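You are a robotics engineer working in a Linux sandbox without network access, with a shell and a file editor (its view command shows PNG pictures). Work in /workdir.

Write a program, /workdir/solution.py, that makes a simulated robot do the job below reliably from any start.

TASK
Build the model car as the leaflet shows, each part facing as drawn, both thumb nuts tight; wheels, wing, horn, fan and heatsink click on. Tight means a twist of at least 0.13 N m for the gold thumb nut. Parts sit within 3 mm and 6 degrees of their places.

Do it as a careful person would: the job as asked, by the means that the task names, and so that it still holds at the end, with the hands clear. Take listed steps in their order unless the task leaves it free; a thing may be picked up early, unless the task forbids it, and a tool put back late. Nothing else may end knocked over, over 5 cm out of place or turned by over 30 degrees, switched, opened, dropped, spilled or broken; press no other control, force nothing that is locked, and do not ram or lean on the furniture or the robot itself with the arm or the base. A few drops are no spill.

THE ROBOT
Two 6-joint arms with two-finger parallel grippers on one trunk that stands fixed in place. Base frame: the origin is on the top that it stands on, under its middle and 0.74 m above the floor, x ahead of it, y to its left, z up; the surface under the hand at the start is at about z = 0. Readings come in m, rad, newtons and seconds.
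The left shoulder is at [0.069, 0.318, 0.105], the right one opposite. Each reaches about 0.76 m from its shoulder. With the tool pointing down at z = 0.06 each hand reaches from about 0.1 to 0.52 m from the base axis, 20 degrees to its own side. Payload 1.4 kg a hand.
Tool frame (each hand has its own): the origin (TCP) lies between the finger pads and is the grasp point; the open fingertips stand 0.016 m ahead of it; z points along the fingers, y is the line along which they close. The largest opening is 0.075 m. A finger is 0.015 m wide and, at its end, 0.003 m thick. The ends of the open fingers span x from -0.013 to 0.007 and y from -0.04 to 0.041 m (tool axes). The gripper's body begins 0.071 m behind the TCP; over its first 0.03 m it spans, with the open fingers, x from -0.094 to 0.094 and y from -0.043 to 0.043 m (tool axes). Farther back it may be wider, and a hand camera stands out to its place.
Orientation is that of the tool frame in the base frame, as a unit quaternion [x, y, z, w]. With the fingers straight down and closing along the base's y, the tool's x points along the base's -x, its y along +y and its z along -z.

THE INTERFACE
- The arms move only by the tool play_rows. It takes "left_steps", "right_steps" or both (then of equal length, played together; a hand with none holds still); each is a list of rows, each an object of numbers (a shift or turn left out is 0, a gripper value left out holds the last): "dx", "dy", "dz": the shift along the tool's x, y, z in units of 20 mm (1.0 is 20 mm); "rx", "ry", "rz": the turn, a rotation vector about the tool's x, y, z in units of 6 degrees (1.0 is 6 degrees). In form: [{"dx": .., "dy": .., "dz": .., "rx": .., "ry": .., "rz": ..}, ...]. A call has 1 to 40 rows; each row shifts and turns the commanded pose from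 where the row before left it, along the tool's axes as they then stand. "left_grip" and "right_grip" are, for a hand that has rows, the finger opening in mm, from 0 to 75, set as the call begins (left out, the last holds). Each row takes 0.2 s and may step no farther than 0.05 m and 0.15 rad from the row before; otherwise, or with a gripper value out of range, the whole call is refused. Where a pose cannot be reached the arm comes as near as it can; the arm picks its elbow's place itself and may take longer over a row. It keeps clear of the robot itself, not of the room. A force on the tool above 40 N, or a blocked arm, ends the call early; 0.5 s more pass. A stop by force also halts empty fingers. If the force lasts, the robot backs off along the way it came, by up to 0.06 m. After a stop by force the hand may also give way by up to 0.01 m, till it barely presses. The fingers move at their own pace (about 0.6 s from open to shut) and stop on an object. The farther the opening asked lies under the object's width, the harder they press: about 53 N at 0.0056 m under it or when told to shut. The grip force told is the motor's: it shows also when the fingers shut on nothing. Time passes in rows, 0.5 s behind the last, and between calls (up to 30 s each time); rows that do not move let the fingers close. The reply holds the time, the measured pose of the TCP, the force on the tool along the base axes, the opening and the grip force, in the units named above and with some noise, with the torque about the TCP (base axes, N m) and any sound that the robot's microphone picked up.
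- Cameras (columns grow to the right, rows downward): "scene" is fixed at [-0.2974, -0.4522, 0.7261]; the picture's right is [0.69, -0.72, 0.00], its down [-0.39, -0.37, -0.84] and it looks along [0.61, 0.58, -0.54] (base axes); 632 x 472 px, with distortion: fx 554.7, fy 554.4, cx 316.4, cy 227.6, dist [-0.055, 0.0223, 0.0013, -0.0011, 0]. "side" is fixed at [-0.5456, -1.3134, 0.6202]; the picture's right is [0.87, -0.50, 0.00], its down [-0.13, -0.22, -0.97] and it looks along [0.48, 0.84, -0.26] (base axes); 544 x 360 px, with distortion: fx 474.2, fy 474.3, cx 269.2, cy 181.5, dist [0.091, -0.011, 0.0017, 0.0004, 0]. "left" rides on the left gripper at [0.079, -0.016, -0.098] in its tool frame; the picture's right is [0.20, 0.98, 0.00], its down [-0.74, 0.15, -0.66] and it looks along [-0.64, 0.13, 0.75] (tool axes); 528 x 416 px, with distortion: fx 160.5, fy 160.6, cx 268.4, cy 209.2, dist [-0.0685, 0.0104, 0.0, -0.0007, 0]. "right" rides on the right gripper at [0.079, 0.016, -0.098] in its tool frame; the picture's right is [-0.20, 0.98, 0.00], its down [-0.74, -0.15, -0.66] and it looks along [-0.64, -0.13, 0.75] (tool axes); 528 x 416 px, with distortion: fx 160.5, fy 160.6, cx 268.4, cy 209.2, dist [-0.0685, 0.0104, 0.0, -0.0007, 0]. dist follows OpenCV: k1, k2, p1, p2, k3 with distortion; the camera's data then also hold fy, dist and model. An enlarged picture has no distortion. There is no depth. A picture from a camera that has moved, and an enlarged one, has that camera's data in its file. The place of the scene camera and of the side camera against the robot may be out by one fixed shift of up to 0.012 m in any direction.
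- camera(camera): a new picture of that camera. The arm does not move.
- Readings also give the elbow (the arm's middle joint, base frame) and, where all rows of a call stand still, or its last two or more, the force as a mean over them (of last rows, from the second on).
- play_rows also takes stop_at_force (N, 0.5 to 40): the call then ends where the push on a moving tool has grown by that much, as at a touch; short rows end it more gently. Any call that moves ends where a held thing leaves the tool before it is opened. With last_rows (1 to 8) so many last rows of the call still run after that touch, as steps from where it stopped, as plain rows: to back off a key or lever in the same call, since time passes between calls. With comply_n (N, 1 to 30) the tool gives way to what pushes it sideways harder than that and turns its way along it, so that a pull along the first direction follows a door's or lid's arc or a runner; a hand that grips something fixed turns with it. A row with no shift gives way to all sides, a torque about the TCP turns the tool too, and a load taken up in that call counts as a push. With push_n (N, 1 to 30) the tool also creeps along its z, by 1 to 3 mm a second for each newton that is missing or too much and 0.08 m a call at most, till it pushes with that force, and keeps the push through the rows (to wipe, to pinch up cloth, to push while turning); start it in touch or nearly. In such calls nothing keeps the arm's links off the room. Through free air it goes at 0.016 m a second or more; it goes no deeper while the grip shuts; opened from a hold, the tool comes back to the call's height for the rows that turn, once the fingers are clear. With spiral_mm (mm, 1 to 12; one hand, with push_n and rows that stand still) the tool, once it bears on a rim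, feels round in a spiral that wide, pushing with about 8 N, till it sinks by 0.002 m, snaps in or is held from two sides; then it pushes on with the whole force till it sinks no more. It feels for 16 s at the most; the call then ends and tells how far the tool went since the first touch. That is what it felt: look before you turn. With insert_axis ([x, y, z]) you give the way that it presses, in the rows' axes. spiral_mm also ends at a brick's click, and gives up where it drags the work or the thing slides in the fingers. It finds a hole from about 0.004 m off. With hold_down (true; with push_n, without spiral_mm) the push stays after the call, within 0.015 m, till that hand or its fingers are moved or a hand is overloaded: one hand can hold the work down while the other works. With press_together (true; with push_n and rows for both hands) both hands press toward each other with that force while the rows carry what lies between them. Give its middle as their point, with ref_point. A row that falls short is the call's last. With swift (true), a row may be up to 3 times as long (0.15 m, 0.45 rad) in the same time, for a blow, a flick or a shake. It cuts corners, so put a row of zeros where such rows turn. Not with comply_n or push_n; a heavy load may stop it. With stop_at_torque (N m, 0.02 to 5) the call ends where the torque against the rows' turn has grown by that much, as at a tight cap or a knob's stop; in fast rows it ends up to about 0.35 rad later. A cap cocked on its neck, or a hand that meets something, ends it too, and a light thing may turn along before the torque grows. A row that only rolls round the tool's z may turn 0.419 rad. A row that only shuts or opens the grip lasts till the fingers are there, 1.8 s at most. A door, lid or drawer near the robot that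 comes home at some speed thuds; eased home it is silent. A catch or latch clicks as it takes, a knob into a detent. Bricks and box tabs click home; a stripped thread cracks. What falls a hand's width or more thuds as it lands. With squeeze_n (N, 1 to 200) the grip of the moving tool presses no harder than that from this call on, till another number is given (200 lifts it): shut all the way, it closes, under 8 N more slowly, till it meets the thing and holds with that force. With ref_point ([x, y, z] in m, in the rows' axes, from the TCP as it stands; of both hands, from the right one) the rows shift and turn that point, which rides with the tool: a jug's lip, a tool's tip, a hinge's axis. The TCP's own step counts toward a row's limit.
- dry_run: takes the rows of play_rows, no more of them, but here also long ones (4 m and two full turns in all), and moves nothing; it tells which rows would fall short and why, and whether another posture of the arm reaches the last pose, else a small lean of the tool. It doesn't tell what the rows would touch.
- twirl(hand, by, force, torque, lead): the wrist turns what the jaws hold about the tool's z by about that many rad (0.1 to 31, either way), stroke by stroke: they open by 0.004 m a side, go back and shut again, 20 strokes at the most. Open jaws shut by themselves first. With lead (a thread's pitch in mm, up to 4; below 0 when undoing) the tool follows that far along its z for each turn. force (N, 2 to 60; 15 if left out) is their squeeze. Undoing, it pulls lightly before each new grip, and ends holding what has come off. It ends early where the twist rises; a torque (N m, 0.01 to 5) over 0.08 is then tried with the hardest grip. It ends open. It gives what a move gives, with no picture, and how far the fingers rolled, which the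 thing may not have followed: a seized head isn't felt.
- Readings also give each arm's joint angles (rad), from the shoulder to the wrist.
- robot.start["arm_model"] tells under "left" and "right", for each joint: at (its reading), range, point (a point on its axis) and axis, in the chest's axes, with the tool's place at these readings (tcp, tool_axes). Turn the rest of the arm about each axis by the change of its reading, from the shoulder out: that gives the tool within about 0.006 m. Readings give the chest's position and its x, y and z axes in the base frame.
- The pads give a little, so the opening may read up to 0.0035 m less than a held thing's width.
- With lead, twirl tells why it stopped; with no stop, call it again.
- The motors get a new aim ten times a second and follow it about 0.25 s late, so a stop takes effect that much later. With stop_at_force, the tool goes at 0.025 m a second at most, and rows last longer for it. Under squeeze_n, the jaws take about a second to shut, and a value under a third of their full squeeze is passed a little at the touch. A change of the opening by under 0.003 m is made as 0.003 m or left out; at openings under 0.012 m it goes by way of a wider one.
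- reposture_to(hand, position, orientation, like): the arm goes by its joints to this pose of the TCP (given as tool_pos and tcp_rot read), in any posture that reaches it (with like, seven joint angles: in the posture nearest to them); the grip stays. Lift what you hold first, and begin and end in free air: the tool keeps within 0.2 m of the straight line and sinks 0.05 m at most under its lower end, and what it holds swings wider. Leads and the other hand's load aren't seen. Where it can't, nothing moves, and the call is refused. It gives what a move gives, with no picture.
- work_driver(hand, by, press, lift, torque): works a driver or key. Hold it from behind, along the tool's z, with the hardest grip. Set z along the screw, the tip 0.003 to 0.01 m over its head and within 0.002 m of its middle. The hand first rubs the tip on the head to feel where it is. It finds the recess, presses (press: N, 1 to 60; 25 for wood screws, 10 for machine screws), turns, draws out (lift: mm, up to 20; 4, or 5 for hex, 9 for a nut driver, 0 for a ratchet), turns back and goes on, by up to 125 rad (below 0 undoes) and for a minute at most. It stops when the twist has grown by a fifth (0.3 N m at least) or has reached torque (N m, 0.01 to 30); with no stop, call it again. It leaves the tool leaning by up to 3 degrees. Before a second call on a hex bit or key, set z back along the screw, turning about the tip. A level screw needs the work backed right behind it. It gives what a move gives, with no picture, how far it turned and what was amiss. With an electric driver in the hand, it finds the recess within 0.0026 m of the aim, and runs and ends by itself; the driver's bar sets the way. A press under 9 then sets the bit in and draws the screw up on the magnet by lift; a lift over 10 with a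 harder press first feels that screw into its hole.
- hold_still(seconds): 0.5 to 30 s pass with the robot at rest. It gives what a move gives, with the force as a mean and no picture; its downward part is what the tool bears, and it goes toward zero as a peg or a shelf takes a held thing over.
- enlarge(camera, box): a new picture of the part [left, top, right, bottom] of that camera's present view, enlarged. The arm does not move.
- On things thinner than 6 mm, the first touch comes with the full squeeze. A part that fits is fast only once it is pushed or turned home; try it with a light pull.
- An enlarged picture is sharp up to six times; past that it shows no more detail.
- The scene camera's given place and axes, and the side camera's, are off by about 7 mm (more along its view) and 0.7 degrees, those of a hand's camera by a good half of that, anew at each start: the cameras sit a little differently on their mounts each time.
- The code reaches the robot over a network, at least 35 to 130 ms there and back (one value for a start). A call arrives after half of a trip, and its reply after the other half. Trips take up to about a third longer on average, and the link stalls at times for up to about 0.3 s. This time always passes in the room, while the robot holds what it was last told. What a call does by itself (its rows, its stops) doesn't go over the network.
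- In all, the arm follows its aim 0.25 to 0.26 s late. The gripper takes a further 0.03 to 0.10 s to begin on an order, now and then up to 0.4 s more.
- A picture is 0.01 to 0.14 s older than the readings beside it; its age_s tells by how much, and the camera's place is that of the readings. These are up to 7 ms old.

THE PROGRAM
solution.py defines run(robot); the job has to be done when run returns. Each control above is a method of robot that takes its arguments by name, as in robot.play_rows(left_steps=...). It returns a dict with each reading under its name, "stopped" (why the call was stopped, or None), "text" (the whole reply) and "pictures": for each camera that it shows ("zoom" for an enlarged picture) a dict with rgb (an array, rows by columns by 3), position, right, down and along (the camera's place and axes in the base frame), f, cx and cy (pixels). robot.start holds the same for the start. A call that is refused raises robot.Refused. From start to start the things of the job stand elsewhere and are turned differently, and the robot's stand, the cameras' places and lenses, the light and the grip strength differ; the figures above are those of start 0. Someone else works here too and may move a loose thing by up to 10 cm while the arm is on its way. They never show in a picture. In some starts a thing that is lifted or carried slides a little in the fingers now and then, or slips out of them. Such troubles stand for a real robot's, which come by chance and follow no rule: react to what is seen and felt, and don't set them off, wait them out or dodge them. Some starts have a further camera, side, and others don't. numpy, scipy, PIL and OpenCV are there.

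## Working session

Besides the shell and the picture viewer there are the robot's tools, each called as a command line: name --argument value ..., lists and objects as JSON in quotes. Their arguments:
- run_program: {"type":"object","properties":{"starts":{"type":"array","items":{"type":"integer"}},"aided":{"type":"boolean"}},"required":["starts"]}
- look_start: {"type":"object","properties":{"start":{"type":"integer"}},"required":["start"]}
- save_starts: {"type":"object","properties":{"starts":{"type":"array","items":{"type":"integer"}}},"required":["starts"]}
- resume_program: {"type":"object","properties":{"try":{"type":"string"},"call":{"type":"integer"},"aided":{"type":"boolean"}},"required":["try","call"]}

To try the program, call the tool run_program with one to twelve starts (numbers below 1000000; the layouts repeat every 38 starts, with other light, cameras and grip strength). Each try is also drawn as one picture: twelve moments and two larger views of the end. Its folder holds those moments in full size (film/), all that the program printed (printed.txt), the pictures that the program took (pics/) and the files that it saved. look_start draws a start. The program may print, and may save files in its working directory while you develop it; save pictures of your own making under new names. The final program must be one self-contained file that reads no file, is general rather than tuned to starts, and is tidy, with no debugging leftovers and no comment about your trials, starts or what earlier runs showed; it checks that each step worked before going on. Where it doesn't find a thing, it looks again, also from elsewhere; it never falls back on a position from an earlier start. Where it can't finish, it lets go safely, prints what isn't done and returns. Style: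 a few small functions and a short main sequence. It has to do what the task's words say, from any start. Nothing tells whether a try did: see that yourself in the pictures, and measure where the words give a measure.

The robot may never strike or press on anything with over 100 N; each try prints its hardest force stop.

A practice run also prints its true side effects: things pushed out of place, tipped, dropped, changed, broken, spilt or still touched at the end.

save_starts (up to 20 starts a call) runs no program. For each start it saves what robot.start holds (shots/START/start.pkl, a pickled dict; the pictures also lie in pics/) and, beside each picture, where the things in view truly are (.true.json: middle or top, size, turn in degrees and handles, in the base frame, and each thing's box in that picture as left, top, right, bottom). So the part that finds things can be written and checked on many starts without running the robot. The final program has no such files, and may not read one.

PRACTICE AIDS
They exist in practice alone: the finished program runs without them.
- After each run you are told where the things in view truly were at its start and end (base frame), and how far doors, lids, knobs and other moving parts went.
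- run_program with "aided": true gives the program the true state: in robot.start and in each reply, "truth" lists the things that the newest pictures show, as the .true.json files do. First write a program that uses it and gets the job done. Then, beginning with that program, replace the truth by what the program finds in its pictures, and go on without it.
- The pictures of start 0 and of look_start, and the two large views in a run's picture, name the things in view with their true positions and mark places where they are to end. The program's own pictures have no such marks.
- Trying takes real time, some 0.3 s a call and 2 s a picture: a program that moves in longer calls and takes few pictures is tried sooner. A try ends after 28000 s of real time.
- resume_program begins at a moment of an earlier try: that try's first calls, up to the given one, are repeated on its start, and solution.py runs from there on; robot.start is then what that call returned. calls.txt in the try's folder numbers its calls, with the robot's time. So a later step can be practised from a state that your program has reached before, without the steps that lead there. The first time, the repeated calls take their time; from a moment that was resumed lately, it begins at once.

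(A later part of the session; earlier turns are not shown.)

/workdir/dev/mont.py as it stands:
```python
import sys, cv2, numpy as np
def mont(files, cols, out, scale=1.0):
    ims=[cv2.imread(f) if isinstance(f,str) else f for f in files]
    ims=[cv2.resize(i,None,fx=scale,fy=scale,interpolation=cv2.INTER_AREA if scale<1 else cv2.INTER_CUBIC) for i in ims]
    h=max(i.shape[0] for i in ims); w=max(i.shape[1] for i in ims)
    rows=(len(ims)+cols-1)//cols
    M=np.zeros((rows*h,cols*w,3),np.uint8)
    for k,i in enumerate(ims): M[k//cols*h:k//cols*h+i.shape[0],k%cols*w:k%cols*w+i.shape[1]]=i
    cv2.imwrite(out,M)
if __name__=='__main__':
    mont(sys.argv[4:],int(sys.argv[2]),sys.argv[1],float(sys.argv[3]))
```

```bash
cd /workdir; cat dev/src/30_models.py | sed -n 60,160p; cat dev/src/45_dev.py; cat dev/devrun.py
```

```text
    def __init__(self, name, solids, seat, folds, grips, entry, fastening, tints, slot=None, drop=0, lean=180, caught=None, sighted=1):
        self.name, self.body, self.seat, self.entry, self.fastening = name, Body(solids), seat, entry, fastening
        self.caught, self.thin, self.sighted = caught or entry - min(4, entry / 3), self.body.high[0] < 7, sighted
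        self.tints, self.slot, self.drop, self.folds = tints.split(), slot, drop, turn("z", np.arange(folds) * 2 * np.pi / folds)
        self.pose, self.lost_at, self.skin, self.frame = slot, None, self.body.skin(9), 12 + 1.1 * min(self.body.radius, 55)
        self.stuck = self.placed = self.fast = self.fitted = False
        self.body.name = name  #DEV
        self.grips, self.lean = grips, lean
        self.find_grasps([0], 12)

    def find_grasps(self, skews, pace):
        """Lists the poses of the hand on the part. Fingers that close on it askew can only take it to another place on the bench."""
        rows = []
        for (point, axis, width), flip, pitch, depth, skew in itertools.product(self.grips, (0, np.pi), rad(np.arange(0, 360, pace)), (6, 10, 13), rad(skews)):
            frame = turn("z", np.pi / 2) if axis == "x" else HERE if axis == "y" else turn("x", np.arctan2(axis[2], axis[1]))
            frame = turn("z", skew) @ frame @ turn("y", pitch) @ turn("z", flip)
            if (flip == 0 or len(self.folds) % 2 or any(point[:2])) and not (skew and frame[2, 2] > -0.4):
                awkward = (np.arccos(-frame[2, 2]) / 0.8) ** 2 + (depth - 6) ** 2 / 30 + norm(point[:2]) / 15 + 12 * np.sqrt(abs(skew))
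                rows.append((shift(*point) @ frame @ shift(3 - 0.4 * depth, 0, -depth), width, awkward, skew))
        grasps, widths, awkward, skews = (np.array(column, float) for column in zip(*rows))
        fits = np.zeros(len(rows), bool)
        for wider in range(14):
            untried = ~fits & (widths < 68) & ((skews != 0) | (wider == 0))
            hands = carry(grasps[untried] @ shift(z=[[0], [-8]]), hand_at(widths[untried] + 3))
            fits[untried] = clearance([(self.body, HERE)], hands, HAND_BALLS[:, 3]).min((0, 2)) > 0
            widths[~fits] += 3
        self.grasps, self.widths, self.awkward, self.skews = grasps[fits], widths[fits], awkward[fits], skews[fits]
        self.blind = np.maximum(0, 7 - 18 * unit(carry(self.grasps, [(79, 0, -98)])[:, 0])[:, 2])
        self.final = (-self.grasps[:, 2, 2] > np.cos(rad(self.lean + 1))) & (self.skews == 0)

    @property
    def middle(self):
        return carry(self.pose, [self.body.middle])[0]

    @property
    def racked(self):
        return self.slot is not None and gap(self.pose, self.slot)[0] < 25 and self.pose[:3, 2] @ self.slot[:3, 2] > 0.9

    def lose(self, place):
        self.pose, self.lost_at, self.placed = None, place, False


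def heatsink():
    def arch(y):
        return np.sqrt(19.6 ** 2 - y ** 2) - 11.4

    fins = [solid for y in np.arange(-3.5, 4) * 3.98 for solid in box(0, y, 30, 1.4, arch(y) - 1, 17, "blue")]
    ys = np.linspace(-14.6, 14.6, 5)
    return fins + [solid for a, b in zip(ys, ys[1:]) for solid in along_x(
        [(a, arch(a) - 1.5), (b, arch(b) - 1.5), (b, arch(b)), (a, arch(a))], -15, 15, "blue")]


def kit():
    """The parts in the leaflet's order."""
    servo = filleted(1, box(0, 0, 20, 40, 0, 28, "black")) + box(0, 0, 20.3, 40.3, 8.5, 20, "red") + rod(0, 10, 3, 28, 34, "gold")
    controller = filleted(1.2, box(0, 0, 34, 40, 0, 20, "green")) + rim(0, 0, 29, 29, [(0, 20), (0, 22), (2.4, 24), (2.4, 20)], "green")
    motor = box(0, 0, 40, 30, 0, 14, "black") + across(0, 26, rod(0, 0, 18, -25, 25, "steel") + rod(0, 0, 16, 25, 27.5, "black")
                                                       + rod(0, 0, 1.5, -34, -25, "steel") + rod(0, 0, 8, -41, -34, "gold"))
    battery = filleted(2, box(0, 0, 46, 94, 0, 24, "orange")) + box(0, 0, 37, 86.5, 24, 24.1, "black")
    corner = np.array([(14, 12), (12, 14), (-12, 14), (-14, 12)])
    fan = prism(np.r_[corner, -corner], 0, 12, "black") + hole(0, 0, 12.35, 12, "rotor")
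    horn = rod(0, 0, 8, 0, 11, "purple") + hole(0, 0, 3.4, 11)
    horn += prism(np.array([(-24, -2.4), (-6, -4.4), (-6, 4.4), (-24, 2.4)]), 7.8, 11, "purple")
    side = np.array([(62, -18.5), (62, 6), (41, 17.3), (21, 23.3)])
    bumper = prism(np.r_[side, [(0, 25.2)], side[::-1] * (-1, 1)], 0, 15, "foam") + mirrored(hole(30, 0, 7.5, 15))
    end = 8.5 * np.c_[np.cos(np.linspace(0, np.pi, 7)), np.sin(np.linspace(0, np.pi, 7))] + (0, 60.5)
    strap = prism(np.r_[end, -end], 0, 4, "red") + hole(0, 59, 2.9, 4) + hole(0, -59, 2.9, 4)
    nut = rod(0, 0, 6.5, 0, 4.7, "gold") + rod(0, 0, 11, 4.7, 14, "gold") + hole(0, 0, 3, 14)
    wing = box(0, 1.7, 140.6, 37.6, 0, 2.5, "lime") + along_x([(-17, 0), (-18.2, 2.8), (-26.2, 14.4), (-27.8, 13.2)], -70.3, 70.3, "lime")
    wing += mirrored(along_x([(-26.8, 0), (20.4, 0), (20.4, 8), (-1.3, 21.5), (-28.5, 21.5)], 70.3, 72.5, "lime") + hole(25, 0, 3.25, 2.5))
    aerial = rod(0, 0, 2.2, 0, 105.5, "orange") + rod(0, 0, 3, 105.5, 112, "black")
    post = rod(0, 0, 3.42, 0, 70, "blue") + rod(0, 0, 6.45, 47.4, 50.2, "blue")
    wheel = rod(0, 0, 28.6, 0, 2, "black", 29) + rod(0, 0, 29, 2, 23, "black") + rod(0, 0, 29, 23, 25, "black", 28.6)
    wheel += hole(0, 0, 22.15, 0, "white") + hole(0, 0, 22.15, 25, "white")
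    parts = [
        Part("servo", servo, shift(31, 68, DECK), 1, [((0, 0, 19), "x", 20), ((0, 0, 19), "y", 40)], 8, "", "dark red"),
        Part("receiver", filleted(1.5, box(0, 0, 26, 36, 0, 17, "yellow")), shift(31, 14, DECK), 2,
             [((0, 0, 12.5), "x", 26), ((0, 0, 12.5), "y", 36)], 8, "", "yellow", drop=2),
        Part("speed controller", controller, shift(31, -42, DECK), 2, [((0, 0, 15), "x", 34), ((0, 0, 15), "y", 40)], 8, "", "green"),
        Part("motor", motor, shift(2, -126, DECK), 1, [((0, 0, 26), "y", 36), ((0, 0, 32), "x", 52.5)], 8, "", "grey yellow dark"),
        Part("battery", battery, shift(-28, -7, DECK), 2, [((0, y, 15), "x", 46) for y in (0, 14, 30)], 8, "", "orange dark"),
        Part("fan", fan, shift(31, -42, DECK + 20), 4, [((0, 0, 10), "x", 28)], 4, "click", "dark orange"),
        Part("horn", horn, shift(31, 78, DECK + 28), 1, [((0, 0, 7), "y", 16)], 6, "click", "purple", caught=3, sighted=0),
        Part("heatsink", heatsink(), shift(2, -126, DECK + 37.3), 2, [((0, 0, 11), "x", 30), ((0, 0, 10), "y", 29.2)], 7, "click", "blue",
             sighted=3),
        Part("bumper", bumper, shift(0, 160, DECK), 1, [((0, 3.3, 8), "y", 43.7)], 14, "", "grey dark"),
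        Part("strap", strap, shift(-28, -7, DECK + 24), 2, [((0, y, 3), "x", 17) for y in (0, 56)], 15, "", "red", shift(-145, 0, 10), 4)]
    parts += [Part("thumb nut", nut, shift(-28, y, DECK + 27.4), 24, [((0, 0, 9.5), "y", 22)], 11, "thread", "yellow", lean=0) for y in (52, -66)]
    parts += [Part("wing", wing, shift(0, -188, DECK + 62), 1, [((0, -22.8, 9), (0, 4, 3), 2.2), ((71.4, -10, 13), "x", 2.2), ((-71.4, -10, 13), "x", 2.2)],
                   8, "poke", "lime"),
              Part("aerial", aerial, shift(46, -82, DECK), 24, [((0, 0, z), "y", 4.4) for z in (50, 70, 90)], 16, "", "orange",
                   shift(85, 260, 5), sighted=0)]
    parts += [Part("body post", post, shift(x, 160, DECK), 24, [((0, 0, z), "y", 6.9) for z in (35, 65)], 14, "", "blue",
                   shift(85, y, 5), sighted=0) for x, y in ((30, 310), (-30, 360))]
    for out, x in (-1, 50), (1, 130):
        facing = turn("y", out * np.pi / 2)
        parts += [Part("wheel", wheel, shift(out * 65.3, y, AXLE) @ facing, 24, [((24, 0, 12.5), (0, 0, 1), 25)], 15, "pinch", "dark",
                       shift(x - out * 12.5, slot, 34) @ facing, 5, caught=7.5, sighted=5) for y, slot in ((FRONT, -291), (REAR, -360))]
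    return parts


import time, os, pickle  #DEV
np.set_printoptions(precision=2, suppress=True, linewidth=220)  #DEV
DEG, DEVS = np.array([1, 1, 1, 57.296, 57.296, 57.296]), dict(n=0, t=0, calls=0, file=None, save=True)  #DEV
def log(*a):  #DEV
    if DEVS["file"] is None: DEVS["file"] = open("log.txt", "w") if "runs" in os.getcwd() else __import__("sys").stdout  #DEV
    __import__("builtins").print(f"[{DEVS['calls']} t{DEVS['t']:.0f} c{time.process_time():.0f}]", *[round(float(x), 2) if isinstance(x, (float, np.floating)) else x for x in a], file=DEVS["file"], flush=True)  #DEV
def show(tag, picture, body=None, pose=None, others=(), more=()):  #DEV
    if not DEVS["save"]: return  #DEV
    im = (255 * (picture.rgb[..., ::-1] / 255.) ** .75).astype(np.uint8).copy()  #DEV
    for (b, p, ot), col in zip(([(body, pose, others)] if body else []) + list(more), [(0, 255, 0), (255, 0, 255), (0, 255, 255)] * 9):  #DEV
        o = Outline(picture, b, p, ot, 4)  #DEV
        for u in o.pixels: im[int(round(u[1])), int(round(u[0]))] = col  #DEV
    DEVS["n"] += 1; name = f"v{DEVS['n']:03d}_{tag}".replace(" ", "_"); cv2.putText(im, name, (3, 12), 0, .42, (0, 255, 255), 1); cv2.imwrite(name + ".jpg", im, [1, 92])  #DEV
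    pickle.dump(dict(png=cv2.imencode(".png", picture.rgb)[1], pose=picture.pose, lens=picture.lens, focal=picture.focal, centre=picture.centre, at=pose, extra=[(k if k else b, q) for b, q in others for k in [{id(TABLE): 'TABLE', id(CHASSIS): 'CHASSIS', id(RACKS): 'RACKS', id(ROD_RACK): 'ROD_RACK', id(ROOM): 'ROOM'}.get(id(b), getattr(b, 'name', None))]]), open(name + ".pkl", "wb"))  #DEV
def note_reply(arm, options, before=None, chunk=None):  #DEV
    if DEVS['save'] and before is not None: pickle.dump(dict(call=DEVS['calls'], arm=arm.name, before=before, cmd=solve(chunk), q=arm.q, options=options, load=arm.load and arm.load.name, force=arm.reply[arm.name + '_contact_force'], stopped=arm.reply['stopped']), open('trace.pkl', 'ab'))  #DEV
    r = arm.reply; DEVS["t"] = r["time_s"]  #DEV
    odd = [l for l in r["text"].split("\n") if l and not l.startswith(("left_", "right_", "time_s", "chest", "left joints", "right joints", "stops so far"))]  #DEV
    if odd or r["stopped"]: log("  NOTE", arm.name, r["stopped"], odd, "F", r[arm.name + "_contact_force"])  #DEV
def note_settle(arm, goal):  #DEV
    if DEVS.get("settle"): log("    settle", (arm.tool - goal)[:3, 3], gap(arm.tool, goal)[1])  #DEV
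def checkpoint(cell, tag):  #DEV
    if DEVS["save"]: pickle.dump(cell, open(f"ck{DEVS['calls']:04d}_{tag}.pkl".replace(" ", "_"), "wb"))  #DEV
"""Dev harness: counts calls, saves and restores checkpoints."""
import sys, pickle, traceback, os
sys.path.insert(0,'/workdir/dev')
import car
from car import *
car.print=lambda *a:None
import time; T0=time.time(); LIMIT=4500
class Proxy:
    def __init__(s, robot): s._r=robot; s.start=robot.start; s.Refused=robot.Refused
    def __getattr__(s, k):
        if k.startswith('_'): raise AttributeError(k)
        f=getattr(s._r,k)
        def g(**a):
            DEVS['calls']+=1
            if time.time()-T0>LIMIT: log('TIMEOUT'); raise SystemExit
            return f(**a)
        return g
    def __reduce__(s): return (type(None),())
def resume(robot, run, call):
    import glob
    f=glob.glob(f'/workdir/runs/{run}/ck{call:04d}_*.pkl')[0]
    cell=pickle.load(open(f,'rb')); cell.robot=Proxy(robot); DEVS['calls']=call
    refresh(cell)
    for a in cell.arms:
        a.robot=cell.robot; old=a.tool; a.take(robot.start)
    return cell
def guard(f,*a):
    try: return f(*a)
    except Exception: log('CRASH',traceback.format_exc())
    except SystemExit:
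        if f.__name__ in('install','recover'): raise
def startno(): return int(os.getcwd().split('start')[-1].split('_')[0])
def compare(cell):
    from mock import truth
    T=truth(startno())
    for p in cell.parts:
        if p.slot is not None: continue
        c=[t for t in T if t.name==p.name and t.pose is not None]
        if p.pose is None: log('CMP',p.name,'MISSING',[t.pose[:2,3] for t in c]); continue
        if not c: log('CMP',p.name,'no truth',p.pose[:3,3]); continue
        t=min(c,key=lambda t:norm(t.middle-p.middle)); log('CMP',p.name,p.middle-t.middle,gap(p.pose@p.folds,t.pose)[1].min())
def offline(run, tag):
    import glob
    f=sorted(glob.glob(f'/workdir/runs/*{run}*/ck*{tag}*.pkl'))[-1]; DEVS['save']=False
    cell=pickle.load(open(f,'rb')); refresh(cell); return cell
def refresh(cell):
    cell.strap=cell.parts[9]; cell.__dict__.setdefault('bench',HERE)
    for a in cell.arms:
        a.__dict__.setdefault('felt',None)
        if a.holding is False: a.holding=None
    for p,n in zip(cell.parts,kit()):
        for k,v in n.__dict__.items():
            if k not in p.__dict__ or k not in ('pose','fitted','placed','fast','lost_at','dropped','stuck'): setattr(p,k,v)
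def why(cell,arm,part,pose,way,slack=8,top=6,wanted=None):
    G=(pose@part.folds[:,None]@part.grasps); W=np.broadcast_to(part.widths,G.shape[:2]); m=np.ones(G.shape[:2],bool)&(True if wanted is None else wanted); G=G[m]; W=np.minimum(W[m]+slack,75)
    Q=np.array([arm.joints(shift(*o)@G) for o in along(np.array(way,float),12)]); ok=~np.isnan(Q[...,0]).any(0); print(arm.name,'reachable at 0:',(~np.isnan(Q[0,:,0])).sum(),'all way:',ok.sum(),'of',len(G))
    if not ok.any(): return
    sc=cell.scene(arm,part); Q=Q[:,ok]; G=G[ok]; W=W[ok]; R=np.array([arm.room(q,sc,W) for q in Q]); nf=arm.balls[:,4].nonzero()[0].size; R[...,nf:]-=3; best=R.min((0,2))
    names={id(TABLE):'TABLE',id(CHASSIS):'CHASSIS',id(RACKS):'RACKS',id(ROD_RACK):'ROD_RACK',id(ROOM):'ROOM',id(TRUNK):'TRUNK',id(FOOT):'FOOT'}
    for i in np.argsort(-best)[:top]:
        k,b=np.unravel_index(R[:,i].argmin(),R[:,i].shape); r=[arm.room(Q[k,i],[e],W[i])[b] for e in sc]; e=sc[np.argmin(r)]
        print('  room',best[i].round(1),'tilt',np.degrees(np.arccos(-G[i,2,2])).round(),'step',k,'ball',b,'finger' if b<nf else arm.balls[b,:3] if b<len(arm.balls) else 'arm',('SELF' if arm.room(Q[k,i],[],W[i])[b]<=min(r) else names.get(id(e[0]),getattr(e[0],'name','other'))),np.degrees(Q[k,i]).round(),'own',arm.room(Q[0,i],[(part.body,pose)],W[i]).min().round(1))
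def jac(q):
    T=links(q)[3]; J=np.zeros((6,6))
    for i in range(6):
        d=np.zeros(6); d[i]=1e-5; U=links(q+d)[3]
        J[:3,i]=(U-T)[:3,3]/1e-5/1000; J[3:,i]=Rotation.from_matrix(U[:3,:3]@T[:3,:3].T).as_rotvec()/1e-5
    return J
def tell(arm,tag=''):
    W=np.r_[arm.reply[arm.name+'_contact_force'],arm.reply[arm.name+'_ft_torque']]; e=solve(arm.command)-arm.q; tau=-jac(arm.q).T@W
    log(tag,'W',W,'e',e*1000,'tau',tau,'K',np.round(tau/e),'tool',arm.tool[:3,3],arm.reply.get('heard'))
def full(robot,first=0,cell=None):
    if cell is None:
        cell=Cell(Proxy(robot)); get_bearings(cell); checkpoint(cell,'bearings')
        try: survey(cell,cell.parts)
        except Trouble as t: log('TROUBLE',t)
        compare(cell); checkpoint(cell,'survey')
    bad=0
    for p in cell.parts[first:]:
        if not p.fitted and not guard(install,cell,p):
            log('GIVEUP',p.name); bad+=1
            if bad>1 or p.name in('battery','strap'): break
            guard(recover,cell)
            for q in cell.parts:
                if (p.name,q.name) in (('servo','horn'),('speed controller','fan'),('motor','heatsink')): q.fitted=True
            p.fitted=True
    for arm in cell.arms: cell.make_way(arm)
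    log('END',sum(p.fitted for p in cell.parts),'bad',bad,[p.name for p in cell.parts if not p.fitted][:1])
def prepass(robot):
    cell=Cell(Proxy(robot)); get_bearings(cell); checkpoint(cell,'bearings')
    try: survey(cell,cell.parts)
    except Trouble as t: log('TROUBLE',t)
    compare(cell); checkpoint(cell,'survey')
    for p in cell.parts:
        if p.slot is None: persist(cell,p,True)
    for p in cell.parts:
        if p.slot is None and p.stuck: persist(cell,p,True)
    log('END',[p.name for p in cell.parts if p.slot is None and (p.pose is None or hemmed_in(cell,p))])
```

```bash
cd /workdir; grep -h "out of reach" runs/04[4-7]_*/log.txt | sed 's/^\[[^]]*\]//' | cut -c1-330 | sed 's/row [0-9]*/row/g' | awk '!s[substr($0,1,150)]++' | head -20; grep -c barred runs/04[67]_*/log.txt | grep -v ":0"
```

```text
   NOTE left None ["left hand out of reach, approached as far as the arm can: row (row: the arm would meet the robot's body; short by 0.004 m and 0.052 rad)"] F [1.0, -0.1, 0.9]
   NOTE left None ["left hand out of reach, approached as far as the arm can: row (row: the arm would meet the robot's body; short by 0.008 m and 0.105 rad)"] F [0.5, 0.1, 0.5]
   NOTE left None ["left hand out of reach, approached as far as the arm can: row (row: the arm would meet the robot's body; short by 0.003 m and 0.087 rad)"] F [1.1, -1.5, 0.6]
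   NOTE left None ["left hand out of reach, approached as far as the arm can: row (row: the arm would meet the robot's body; short by 0.004 m and 0.122 rad)"] F [0.5, 1.8, 1.6]
   NOTE left None ["left hand out of reach, approached as far as the arm can: row (row: the arm would meet the robot's body; short by 0.003 m and 0.105 rad)"] F [0.3, 0.8, 0.4]
   NOTE left None ["left hand out of reach, approached as far as the arm can: row (row: the arm would meet the robot's body; short by 0.003 m and 0.07 rad)"] F [1.7, -0.6, 3.3]
   NOTE left None ["left hand out of reach, approached as far as the arm can: row (row: the arm would meet the robot's body; short by 0.006 m and 0.122 rad)"] F [-0.1, 1.5, 2.1]
   NOTE left None ["left hand out of reach, approached as far as the arm can: row (row: the arm would meet the robot's body; short by 0.005 m and 0.087 rad)"] F [-0.1, 0.6, 0.8]
   NOTE left None ["left hand out of reach, approached as far as the arm can: row (row: the arm would meet the robot's body; short by 0.018 m and 0.052 rad)"] F [0.2, 0.5, 0.6]
   NOTE right None ["right hand out of reach, approached as far as the arm can: row (row: the arm would meet the robot's body; short by 0.005 m and 0.0 rad)"] F [0.4, 0.0, 1.0]
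   NOTE left None ["left hand out of reach, approached as far as the arm can: row (row: the arm would meet the robot's body; short by 0.01 m and 0.017 rad)"] F [0.0, 0.9, -0.7]
   NOTE left None ["left hand out of reach, approached as far as the arm can: row (row: the arm would meet the robot's body; short by 0.011 m and 0.017 rad)"] F [-0.3, 0.1, 1.0]
   NOTE left None ["left hand out of reach, approached as far as the arm can: row (row: the arm would meet the robot's body; short by 0.009 m and 0.035 rad)"] F [-0.4, 0.9, 0.4]
   NOTE left None ["left hand out of reach, approached as far as the arm can: row (row: the arm can't take that pose from this posture; short by 0.0 m and 0.052 rad)"] F [-0.8, 0.0, -0.5]
   NOTE right None ["right hand out of reach, approached as far as the arm can: row (row: the arm would meet the robot's body; short by 0.007 m and 0.0 rad)"] F [-0.2, -0.3, 0.8]
   NOTE right None ["right hand out of reach, approached as far as the arm can: row (row: the arm would meet the robot's body; short by 0.008 m and 0.0 rad)"] F [0.8, 0.1, -0.3]
   NOTE right None ["right hand out of reach, approached as far as the arm can: row (row: the arm would meet the robot's body; short by 0.024 m and 0.017 rad)"] F [-0.3, 0.4, 0.2]
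   NOTE right None ["right hand out of reach, approached as far as the arm can: row (row: the arm would meet the robot's body; short by 0.01 m and 0.0 rad)"] F [2.0, -0.9, 0.6]
   NOTE right None ["right hand out of reach, approached as far as the arm can: row (row: the arm would meet the robot's body; short by 0.026 m and 0.017 rad)"] F [0.2, -0.5, 1.8]
   NOTE right None ["right hand out of reach, approached as far as the arm can: row (row: the arm would meet the robot's body; short by 0.028 m and 0.07 rad)"] F [-0.6, -0.4, -0.7]
runs/046_start134/log.txt:4
runs/046_start137/log.txt:1
runs/046_start139/log.txt:2
runs/047_start156/log.txt:1
```

```bash
cd /workdir; N=60 X="suspect\|\] view \|sight \|CMP\|settle" dev/at 047_start167 60 700; echo; N=40 X="suspect\|\] view \|sight \|CMP\|in hand\|settle" dev/at 047_start176 60 700
```

```text
[114] dislodge motor 19.44 inf
[114] direct motor inf ideal 2.85 [inf 19.44]
[114] plan motor right total 17.34 [-129.85 203.16] way [0. 0. 38.] width 58.5 tilt 48.0 skew 45.0 cost 19.77
[122] look motor [0.45 0.43 0.37] [-0.49 -2.91 -2.66 0.05 0.44 -0.4 ] at [221.02 -254.92 -2.66 -0.24 0.4 74.96]
[129] look motor [0. -0.03] [0. 0. 0. -0. 0. -0.] at [221.02 -254.92 -2.66 -0.24 0.4 74.96]
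[133] gripped 34.6 of 58.5 opening 66.5 [0.87 -0.18 1.72]
[134] askew 0.0 45.0
[135] slid? 0.0 0.0 [-4. -0. -4. -0. -10. -0.]
[135] slid? 0.0 0.0 [-9. 0. -9. 0. -40. 0.]
[135] in hand 0.0 [0. -0. -0. -0. -0. 0.]
[137] slid? 0.14 0.15 [-2.88 0.24 8.44 -0.05 -18.42 0.35]
[137] slid? 0.14 0.34 [10.99 0.06 14.65 6.03 -40.82 10.01]
[137] in hand 0.14 [2.09 0.9 0.07 -0.94 -4.86 0.81]
[137] TROUBLE the motor sits badly in the fingers 
[139] crept 3 {} moved [1.36 -0.01 -3.2 ] F [0.6, 0.1, 0.8]
[161] drag motor right 71.34 push [20. -34.64 0. ] z [0.48 0.13 -0.87]
[161] stroke motor left 57.2 push [20. -34.64 0. ] entry [0. 0. 0.] grasp [0. 57. 13.] axis [-0.18 -0.1 0.98] hand [0.5 -0.87 0. ]
[161] dislodge motor inf 57.2
[166] look strap [0.85 0.85] [0.39 0.96 0.11 0.03 0.11 -0.18] at [-145.39 -0.96 10.11 -0.18 0.05 179.82]
[172] look strap [0.82 0.83] [-0.17 0.85 -0.55 0.14 0.16 0.12] at [-145.23 -1.81 9.55 -0.43 0.27 179.94]
[176] gripped 16.1 of 17.0 opening 41.0 [0.55 -0.11 0.72]
[178] in hand 0.88 [0.83 0.15 0.16 -0.53 -0.06 -0.27]
[181] look motor [0. -0.03] [0. 0. 0. 0. 0. 0.] at [216.81 -248.66 0. 0. 0. 38.87]
[181] rake look [0. 0. 0.]
[185] rake 0 [0.36 -2.31 0.67 -0.46 0.05 0.14]
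[188] rake 1 [0.67 -1.2 0.36 -0.31 -0.12 0.1 ]
[190] rake 2 [-1.03 -3.07 2.4 -0.76 0.18 0.37]
[198] crept 3 {} moved [0.24 -0.5 -4.71] F [0.4, -1.7, 4.4]
[208] dislodge motor 4.02 inf
[208] direct motor 8.29 ideal 2.85 [inf 4.02]
[208] plan motor right total 8.4 [-142.66 -452.63] way [0. 0. 38.] width 36.0 tilt 30.0 skew 0.0 cost 4.44
[213] look motor [0.49 0.47 0.47] [0.03 0.39 -2.26 0.33 0.06 0.29] at [232.28 -277.78 -2.26 0.31 0.14 30.09]
[217] look motor [0.45 0.45 0.45] [0.92 -0.19 0.25 0.12 0.08 -0.01] at [233.17 -277.48 -2.01 0.4 0.25 30.09]
[229] gripped 35.1 of 36.0 opening 60.0 [0.56 -0.16 0.07]
[231] slid? 0.55 0.56 [-1.55 -0.4 0.86 -0.13 -0.31 -0.13]
[231] in hand 0.55 [-1.45 -0.48 0.67 -0.14 -0.46 0.02]
[232] NOTE right stopped in row 7 (right hand): the held thing left the tool F [-1.0, 0.7, -0.2]
[232] TROUBLE the motor has slipped out of the fingers 
[279] END []

[139] stroke horn left 46.6 push [34.64 20. 0. ] entry [0. 0. 0.] grasp [0. 57. 13.] axis [0.32 -0.04 0.94] hand [0.81 0.53 -0.25]
[139] dislodge horn inf 46.6
[144] look strap [0.79 0.79] [3.77 2.23 0.11 0.04 0.1 -2.4 ] at [-148.77 -2.23 10.11 -0.15 0.06 177.6 ]
[151] look strap [0.81 0.81] [0.22 0.68 -0.47 0.02 0.14 0.12] at [-149.02 -2.9 9.64 -0.37 0.09 177.72]
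[155] gripped 16.1 of 17.0 opening 41.0 [-0.56 1.35 -3.24]
[162] look horn [0. -0.03] [0. 0. 0. 0. 0. -0.] at [77.03 98.09 0. 0. 0. -59.13]
[162] rake look [0. 0. 0.]
[166] rake 0 [-3.54 21.43 -3.65 3.08 2.4 3.14]
[171] rake 1 [-3.42 20.75 -3.69 3. 2.32 2.91]
[173] rake 2 [1.99 -0.39 0.61 0. -0.09 -0.09]
[182] crept 3 {} moved [-0.05 0.4 -5.49] F [-0.2, 0.1, 2.5]
[189] dislodge horn inf inf
[189] direct bumper 4.15 ideal 3.01 [3. 6.15]
[189] plan bumper left total 9.22 [-152.09 221.33] way [0. 0. 38.] width 43.7 tilt 0.0 skew 0.0 cost 4.14
[194] look bumper [0.63 0.64 0.6 ] [-0.08 -0.34 -1.85 0.03 -0.77 -0.08] at [-62.71 248.43 -1.85 0.25 -0.74 32.67]
[199] look bumper [0.63 0.63 0.6 ] [0.62 -0.21 0.2 0.01 -0.32 -0.04] at [-62.08 248.59 -1.64 0.35 -1.05 32.63]
[202] gripped 42.0 of 43.7 opening 67.7 [-0.57 0.42 -0.82]
[208] crept 3 {} moved [0.42 -0. -3.99] F [0.4, 0.3, 2.7]
[211] dislodge horn inf inf
[211] TROUBLE the hands can't get at the horn 
[211] stroke heatsink left 50.45 push [20. -34.64 0. ] entry [0. 0. 0.] grasp [0. 57. 13.] axis [-0.18 -0.1 0.98] hand [0.5 -0.87 0. ]
[211] dislodge heatsink inf 50.45
[214] look strap [0.82 0.82] [0.59 -0.12 -0.07 0.03 0.12 0.28] at [-145.39 1.39 10.21 0.4 0.01 -179.6 ]
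[218] look strap [0.82 0.83] [-0.16 0.22 -0.82 0.07 0.14 -0.11] at [-145.23 1.18 9.4 0.61 -0.1 -179.71]
[222] gripped 16.1 of 17.0 opening 41.0 [0.23 0.45 -0.51]
[228] look heatsink [0. -0.03] [-0. 0. 0. 0. 0. 0.] at [205.61 -241.56 0. 0. 0. -7.7 ]
[228] rake look [0. 0. 0.]
[231] rake 0 [0.17 -1.32 0.73 -0.27 0.06 -0.04]
[234] rake 1 [-0.02 -0.82 0.6 -0.17 0.1 -0.08]
[236] rake 2 [-0.6 -3.27 2.86 -0.7 -0.12 0.06]
[245] crept 3 {} moved [-0.24 -0.62 -3.92] F [1.4, -2.3, 3.6]
[255] dislodge heatsink 9.03 inf
[255] direct heatsink inf ideal 0.46 [inf 9.03]
[255] plan heatsink right total 10.48 [-137.02 -158.29] way [0. 0. 38.] width 32.2 tilt 24.0 skew 15.0 cost 10.01
[261] look heatsink [0.6 0.61 0.58] [2.03 1.1 -1.65 -0.06 0.22 0.11] at [221.82 -272.06 -1.65 -0.02 0.23 -17.21]
[267] look heatsink [0.64 0.64 0.59] [0.39 -0.33 1.07 -0.08 0.05 -0.01] at [222.11 -272.49 -0.58 -0.09 0.3 -17.22]
[274] gripped 28.3 of 32.2 opening 56.2 [1.45 0.46 -0.51]
[275] askew 0.54 [2.84 0.74 -0.5 0.03 -0.32 15.4 ] 15.0
[282] crept 3 {} moved [0.21 0.18 -3.49] F [-0.1, -1.1, 6.2]
[285] dislodge horn inf inf
```

```bash
cd /workdir; ls runs/047_start176/*rake*.jpg runs/047_start176/*look_horn*.jpg | head; python3 dev/mont.py /tmp/a.png 3 1 $(ls runs/047_start176/*look_horn*.jpg | head -1) $(ls runs/047_start176/*rake*.jpg | head -3) $(ls runs/047_start176/*purple*.jpg | tail -2); sed -n 1,58p dev/src/30_models.py
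```

```text
runs/047_start176/v083_look_horn.jpg
runs/047_start176/v084_rake.jpg
runs/047_start176/v085_rake.jpg
runs/047_start176/v086_rake.jpg
runs/047_start176/v096_rake.jpg
runs/047_start176/v097_rake.jpg
runs/047_start176/v098_rake.jpg
# ---------------------------------------------------------------- the kit and the bench
# The world frame lies on the bench under the middle of the chassis: x away from the robot, y to the car's front.

PAINTS = dict(any=(np.nan,) * 3, skip=(np.nan,) * 3, table=(170, 170, 170), deck=(62, 62, 66), black=(45, 45, 48),
              rim=(135, 137, 145), blue=(25, 90, 165), steel=(np.nan,) * 3, rotor=(np.nan,) * 3, wood=(160, 120, 70), white=(185, 182, 172),
              red=(165, 35, 42), yellow=(205, 165, 40), green=(50, 130, 70), orange=(205, 100, 48), gold=(165, 125, 45),
              purple=(110, 45, 150), lime=(160, 185, 45), foam=(70, 70, 76))
DECK, FRONT, REAR, AXLE, STAND_END = 33.0, 112.0, -155.0, 54.0, -87.0
HERE, UP = np.eye(4), np.array([0, 0, 1.0])
PLATE = np.array([(40, -198), (57.5, -92), (57.5, 91.5), (42, 182), (-42, 182), (-57.5, 91.5), (-57.5, -92), (-40, -198)])


def chassis():
    solids = prism(PLATE, DECK - 2.5, DECK, "deck")
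    for bay in (-28, -7, 48, 96), (31, -42, 36, 42), (31, 14, 28, 38), (31, 68, 22, 42), (2, -126, 42, 32):
        solids += rim(*bay, np.add([(0, 0), (0, 5.6), (2.3, 8), (2.3, 0)], (0, DECK)), "rim")
    for y in 52, -66:
        solids += rod(-28, y, 4.8, DECK, DECK + 23.8, "blue") + rod(-28, y, 2.5, DECK + 23.8, DECK + 38.6, "steel")
    solids += rod(46, -82, 5.7, DECK, DECK + 16.1, "black") + hole(46, -82, 2.75, DECK + 16.1)
    solids += mirrored(rod(30, 160, 6.9, DECK, DECK + 14, "black") + hole(30, 160, 3.75, DECK + 14))
    solids += mirrored(rod(25, -188, 5.3, DECK, DECK + 62, "black") + rod(25, -188, 2.9, DECK + 62, DECK + 70.2, "black"))
    for y in FRONT, REAR:
        solids += mirrored(box(50, y, 6, 15, DECK, DECK + 28, "blue") + across(
            y, AXLE, rod(0, 0, 5.85, 53, 64, "blue") + rod(0, 0, 7.25, 64, 69.7, "steel") + rod(0, 0, 3, 69.7, 85, "steel")))
    solids += across(REAR, AXLE, rod(0, 0, 21.5, -39, -33, "white") + rod(0, 0, 3.4, -47, 47, "steel"))
    solids += mirrored(prism(np.array([(9, 95.9), (47, 99.9), (47, 102.1), (9, 98.1)]), DECK + 8.4, DECK + 10.6, "skip"))
    solids += box(0, FRONT, 94, 11.5, DECK + 10, DECK + 13.4, "black") + box(0, -0.5, 131.3, 174.5, 0, DECK - 3.5, "wood")
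    return solids + mirrored(box(62, 70, 8, 30, DECK - 3.5, DECK + 3, "skip") + box(62, -70, 8, 30, DECK - 3.5, DECK + 3, "skip"))


def racks():
    solids = box(90, -326, 150, 135, 0, 4, "wood") + box(-145, 0, 28, 120, 0, 2, "wood")
    solids += [solid for x in (50, 130) for y in (-271, -311, -340, -380) for solid in box(x, y, 28, 5, 4, 12, "white")]
    return solids + box(-145, 35, 27, 8, 2, 10, "white") + box(-145, -35, 27, 8, 2, 10, "white")


def surroundings():
    """Room that the hands keep out of: the leaflet, the walls, the corner with the mug, and the neighbouring job."""
    leaflet = along_x([(-210, 0), (205, 0), (205, 1), (-210, 1)], 156, 353, "any")[0].corners
    ridge = leaflet + (0, 0, 267) + np.where(leaflet[:, :1] < 200, (131, 0, 0), 0)
    return ([Solid(leaflet[[0, 1, 5, 4]], ridge[[0, 1, 5, 4]], "any")] + box(403, 0, 100, 2400, 0, 900, "any")
            + box(0, 560, 1400, 100, 0, 900, "any") + rod(265, 420, 42, 0, 102, "any") + box(265, 365, 40, 45, 10, 92, "any")
            + rod(292, -422, 36, 0, 205, "any") + box(-20, -600, 200, 160, 0, 12, "any")
            + box(-10, -850, 230, 380, 0, 90, "any") + box(240, -850, 240, 440, 0, 330, "any"))


TABLE, CHASSIS = Body(box(-50, -300, 820, 1640, -30, -0.01, "table")), Body(chassis())
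RACKS, ROOM, UNDER_DECK = Body(racks()), Body(surroundings()), Body(prism(PLATE, -100, 100, "skip"))
ROD_RACK = Body(box(85, 310, 60, 150, 0, 5, "wood") + [solid for y in (260, 310, 360) for solid in rod(85, y, 8, 5, 22, "wood")])


class Part:
    """A part of the kit. Its own frame lies in its underside; it goes home along that frame's -z.

    seat: its pose on the car. folds: in how many turns about z it looks the same. grips: (point, closing axis, width).
    entry: how far from its seat it first meets the car. fastening: how it is made fast. tints: the colours that give it away.
    slot: its pose in a rack. drop: how far from its seat it may be let go. lean: how far the hand may tilt there.
    caught: how near its seat it has surely entered. sighted: how often it is tried by sight alone, before its depth is felt."""
```

View /tmp/a.png

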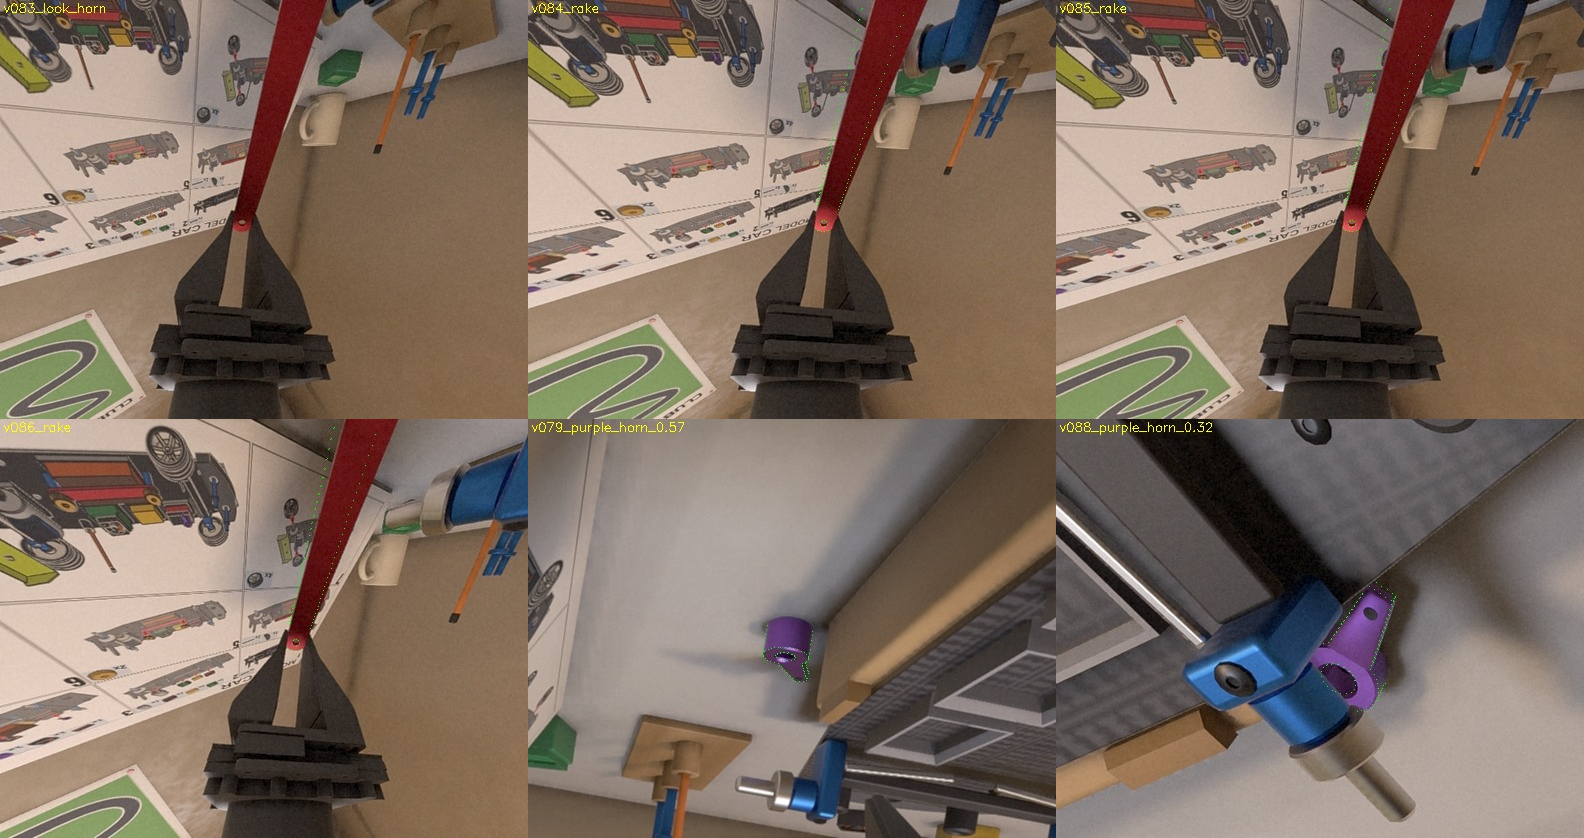

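```bash
cd /workdir; export X="suspect\|\] view \|sight \|CMP\|in hand\|settle\|direct\|look strap\|gripped 1[56]\|crept\|rake [012]"; N=45 dev/at 047_start178 60 700; echo; N=45 dev/at 047_start187 60 700
```

```text
[203] dislodge speed controller 8.2 inf
[203] plan speed controller left total 11.04 [-81.25 319.21] way [0. 0. 38.] width 40.0 tilt 39.0 skew 15.0 cost 8.99
[210] look speed controller [0.6 0.6 0.56] [-1.68 -0.15 -0.15 -0.26 -0.17 0.06] at [92.34 442.3 -0.15 -0.27 -0.16 -4.13]
[214] look speed controller [0.58 0.58 0.51] [-0.5 0.63 1.08 0.18 -0.04 0.1 ] at [91.88 442.97 0.92 -0.09 -0.21 -4.02]
[226] gripped 33.6 of 40.0 opening 64.0 [0.46 0.71 0.36]
[227] askew 0.6 [-0.57 2.03 -0.46 -0.09 0.03 16.1 ] 15.0
[237] dislodge fan inf inf
[237] plan battery right total 9.25 [74.77 -448.67] way [0. 0. 38.] width 46.0 tilt 36.0 skew 0.0 cost 3.67
[245] look battery [0.6 0.6 0.52] [-0.94 -0.23 -0.51 -0.02 0.1 0.18] at [-120.54 -171.47 -0.51 0.15 0.04 -179.01]
[248] look battery [0.6 0.6 0.52] [-0.22 -0.12 -0.22 0.04 0.1 0.02] at [-120.31 -171.35 -0.73 0.31 -0.03 -178.99]
[259] gripped 45.6 of 46.0 opening 70.0 [0.11 0.27 0.3 ]
[269] dislodge fan inf inf
[269] TROUBLE no grasp takes the wing to its seat 
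[269] stroke horn left 77.43 push [17.32 10. 0. ] entry [-69.28 -40. 0. ] grasp [0. 59.06 12.57] axis [-0.84 -0.48 0.26] hand [-0.05 -0.03 -
[269] dislodge horn inf 77.43
[287] PUSHED? 0.0 [0. 0. 0. 0. 0. 0.]
[288] look horn [0. -0.03] [0. 0. 0. 0. 0. 0.] at [27.07 -138.8 0. 0. 0. -52.69]
[288] rake look [0. 0. 0.]
[324] stroke horn left 72.95 push [17.32 10. 0. ] entry [-69.28 -40. 0. ] grasp [0. 58.2 16. ] axis [-0.87 -0.5 0. ] hand [-0. -0. -1.]
[324] dislodge horn inf 72.95
[344] PUSHED? 0.0 [0. 0. 0. 0. 0. 0.]
[345] look horn [0. -0.03] [0. 0. 0. 0. 0. 0.] at [44.1 -134.31 0. 0. 0. 15.72]
[345] rake look [0. 0. 0.]
[387] dislodge horn inf inf
[387] plan wing right total 16.23 [-109.93 -312.82] way [0. 0. 38.] width 2.2 tilt 0.0 skew 0.0 cost 7.11
[392] look wing [0.09 0.2 0.4 ] [-0.11 2.97 -0.42 0.07 -0.13 -179.61] at [-37.39 -281.91 -0.42 0.04 0.09 72.79]
[392] moved [3. 179.6] -11.06
[392] TROUBLE the wing doesn't lie as it seemed to 
[392] dislodge horn inf inf
[392] TROUBLE no grasp takes the wing to its seat 
[392] dislodge fan inf inf
[392] TROUBLE no grasp takes the wing to its seat 
[392] dislodge horn inf inf
[392] TROUBLE no grasp takes the wing to its seat 
[392] END ['fan', 'horn']

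[430] TROUBLE the horn is nowhere to be seen 
[430] stroke thumb nut left 64.1 push [-17.32 10. 0. ] entry [16.7 118.83 0. ] grasp [0. 58.2 16. ] axis [0.14 0.99 0. ] hand [0. 0. -1.]
[430] dislodge thumb nut inf 64.1
[446] PUSHED? 0.0 [0. 0. 0. 0. 0. 0.]
[447] look thumb nut [0. -0.03] [-0. 0. 0. 0. 0. 0.] at [-39.21 116.31 0. 0. 0. -1.07]
[447] rake look [0. 0. 0.]
[470] stroke thumb nut left 67.69 push [-10. -17.32 0. ] entry [40. 69.28 0. ] grasp [0. 60.85 15.26] axis [0.48 0.84 0.26] hand [0.03 0.05 
[470] dislodge thumb nut inf 67.69
[486] PUSHED? 0.0 [0. 0. 0. 0. 0. 0.]
[487] look thumb nut [0. -0.03] [0. -0. 0. 0. 0. -0.] at [-57.75 121.91 0. 0. 0. 5.89]
[487] rake look [0. 0. 0.]
[509] dislodge thumb nut inf inf
[509] plan thumb nut left total 7.57 [-148.41 368.33] way [0. 0. 38.] width 22.0 tilt 0.0 skew 0.0 cost 3.41
[516] look thumb nut [0.56 0.57 0.54] [-0.88 2.08 0.2 0.17 -0.05 -0.61] at [-88.66 147.44 0.2 0.18 0.09 86.8 ]
[523] look thumb nut [0.55 0.55 0.54] [0.03 0.05 -0.27 -0.03 0.15 -1.37] at [-88.71 147.47 -0.07 0.04 0.18 85.43]
[528] gripped 20.5 of 22.0 opening 46.0 [-0.15 -0.31 -0.81]
[530] slid? 0.49 0.53 [-1.13 0.09 0.19 0.07 5.54 0.02]
[537] dislodge thumb nut 5.93 inf
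[537] plan thumb nut left total 9.6 [-98.39 214.11] way [-6.95 39.39 40. ] width 22.0 tilt 39.0 skew 0.0 cost 7.51
[544] look thumb nut [0.32 0.32 0.18] [-3.05 1.61 -4.39 0.43 0.52 0.72] at [-65.9 101.24 -4.39 -0.31 0.77 123.88]
[552] look thumb nut [0.23 0.23 0.04] [0.25 0.31 -1.07 0.2 -0.65 -1.12] at [-66.29 101.26 -5.46 0.5 0.61 122.77]
[555] ease [-0.14 4.11 4.04]
[558] NOTE left stopped in row 1 (left hand): the force on the tool passed its limit at 40 N (the readings are from after the stop) F [-9.0,
[558] gripped 28.9 of 22.0 opening 30.0 [0.51 2.11 5.12]
[559] TROUBLE the fingers missed the thumb nut 
[567] stroke thumb nut left 31.43 push [-34.64 -20. 0. ] entry [-20. 34.64 0. ] grasp [0. 4.85 15.26] axis [-0.5 0.87 0. ] hand [0.1 -0.18 -
[567] dislodge thumb nut 29.28 31.43
[588] look thumb nut [0.2 0.19 0.08] [1.85 -2.27 1.89 0.37 0.47 2.14] at [-64. 104.63 1.89 0.33 0.5 11.51]
[595] TROUBLE the thumb nut is not where it was 
[599] stroke thumb nut left 37.27 push [-34.64 -20. 0. ] entry [-31.52 24.63 0. ] grasp [-0. -3.28 15.77] axis [0.79 -0.62 0. ] hand [0.32 -
[599] dislodge thumb nut 30.28 37.27
[616] look thumb nut [0.35 0.33 0.39] [1.78 -0.88 -0.64 -0.05 -0.1 0.32] at [-63.94 103.14 -0.64 -0.05 -0.1 -5.2 ]
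[616] rake look [1.68 -1.04 -0.64]
[640] END ['horn']
```

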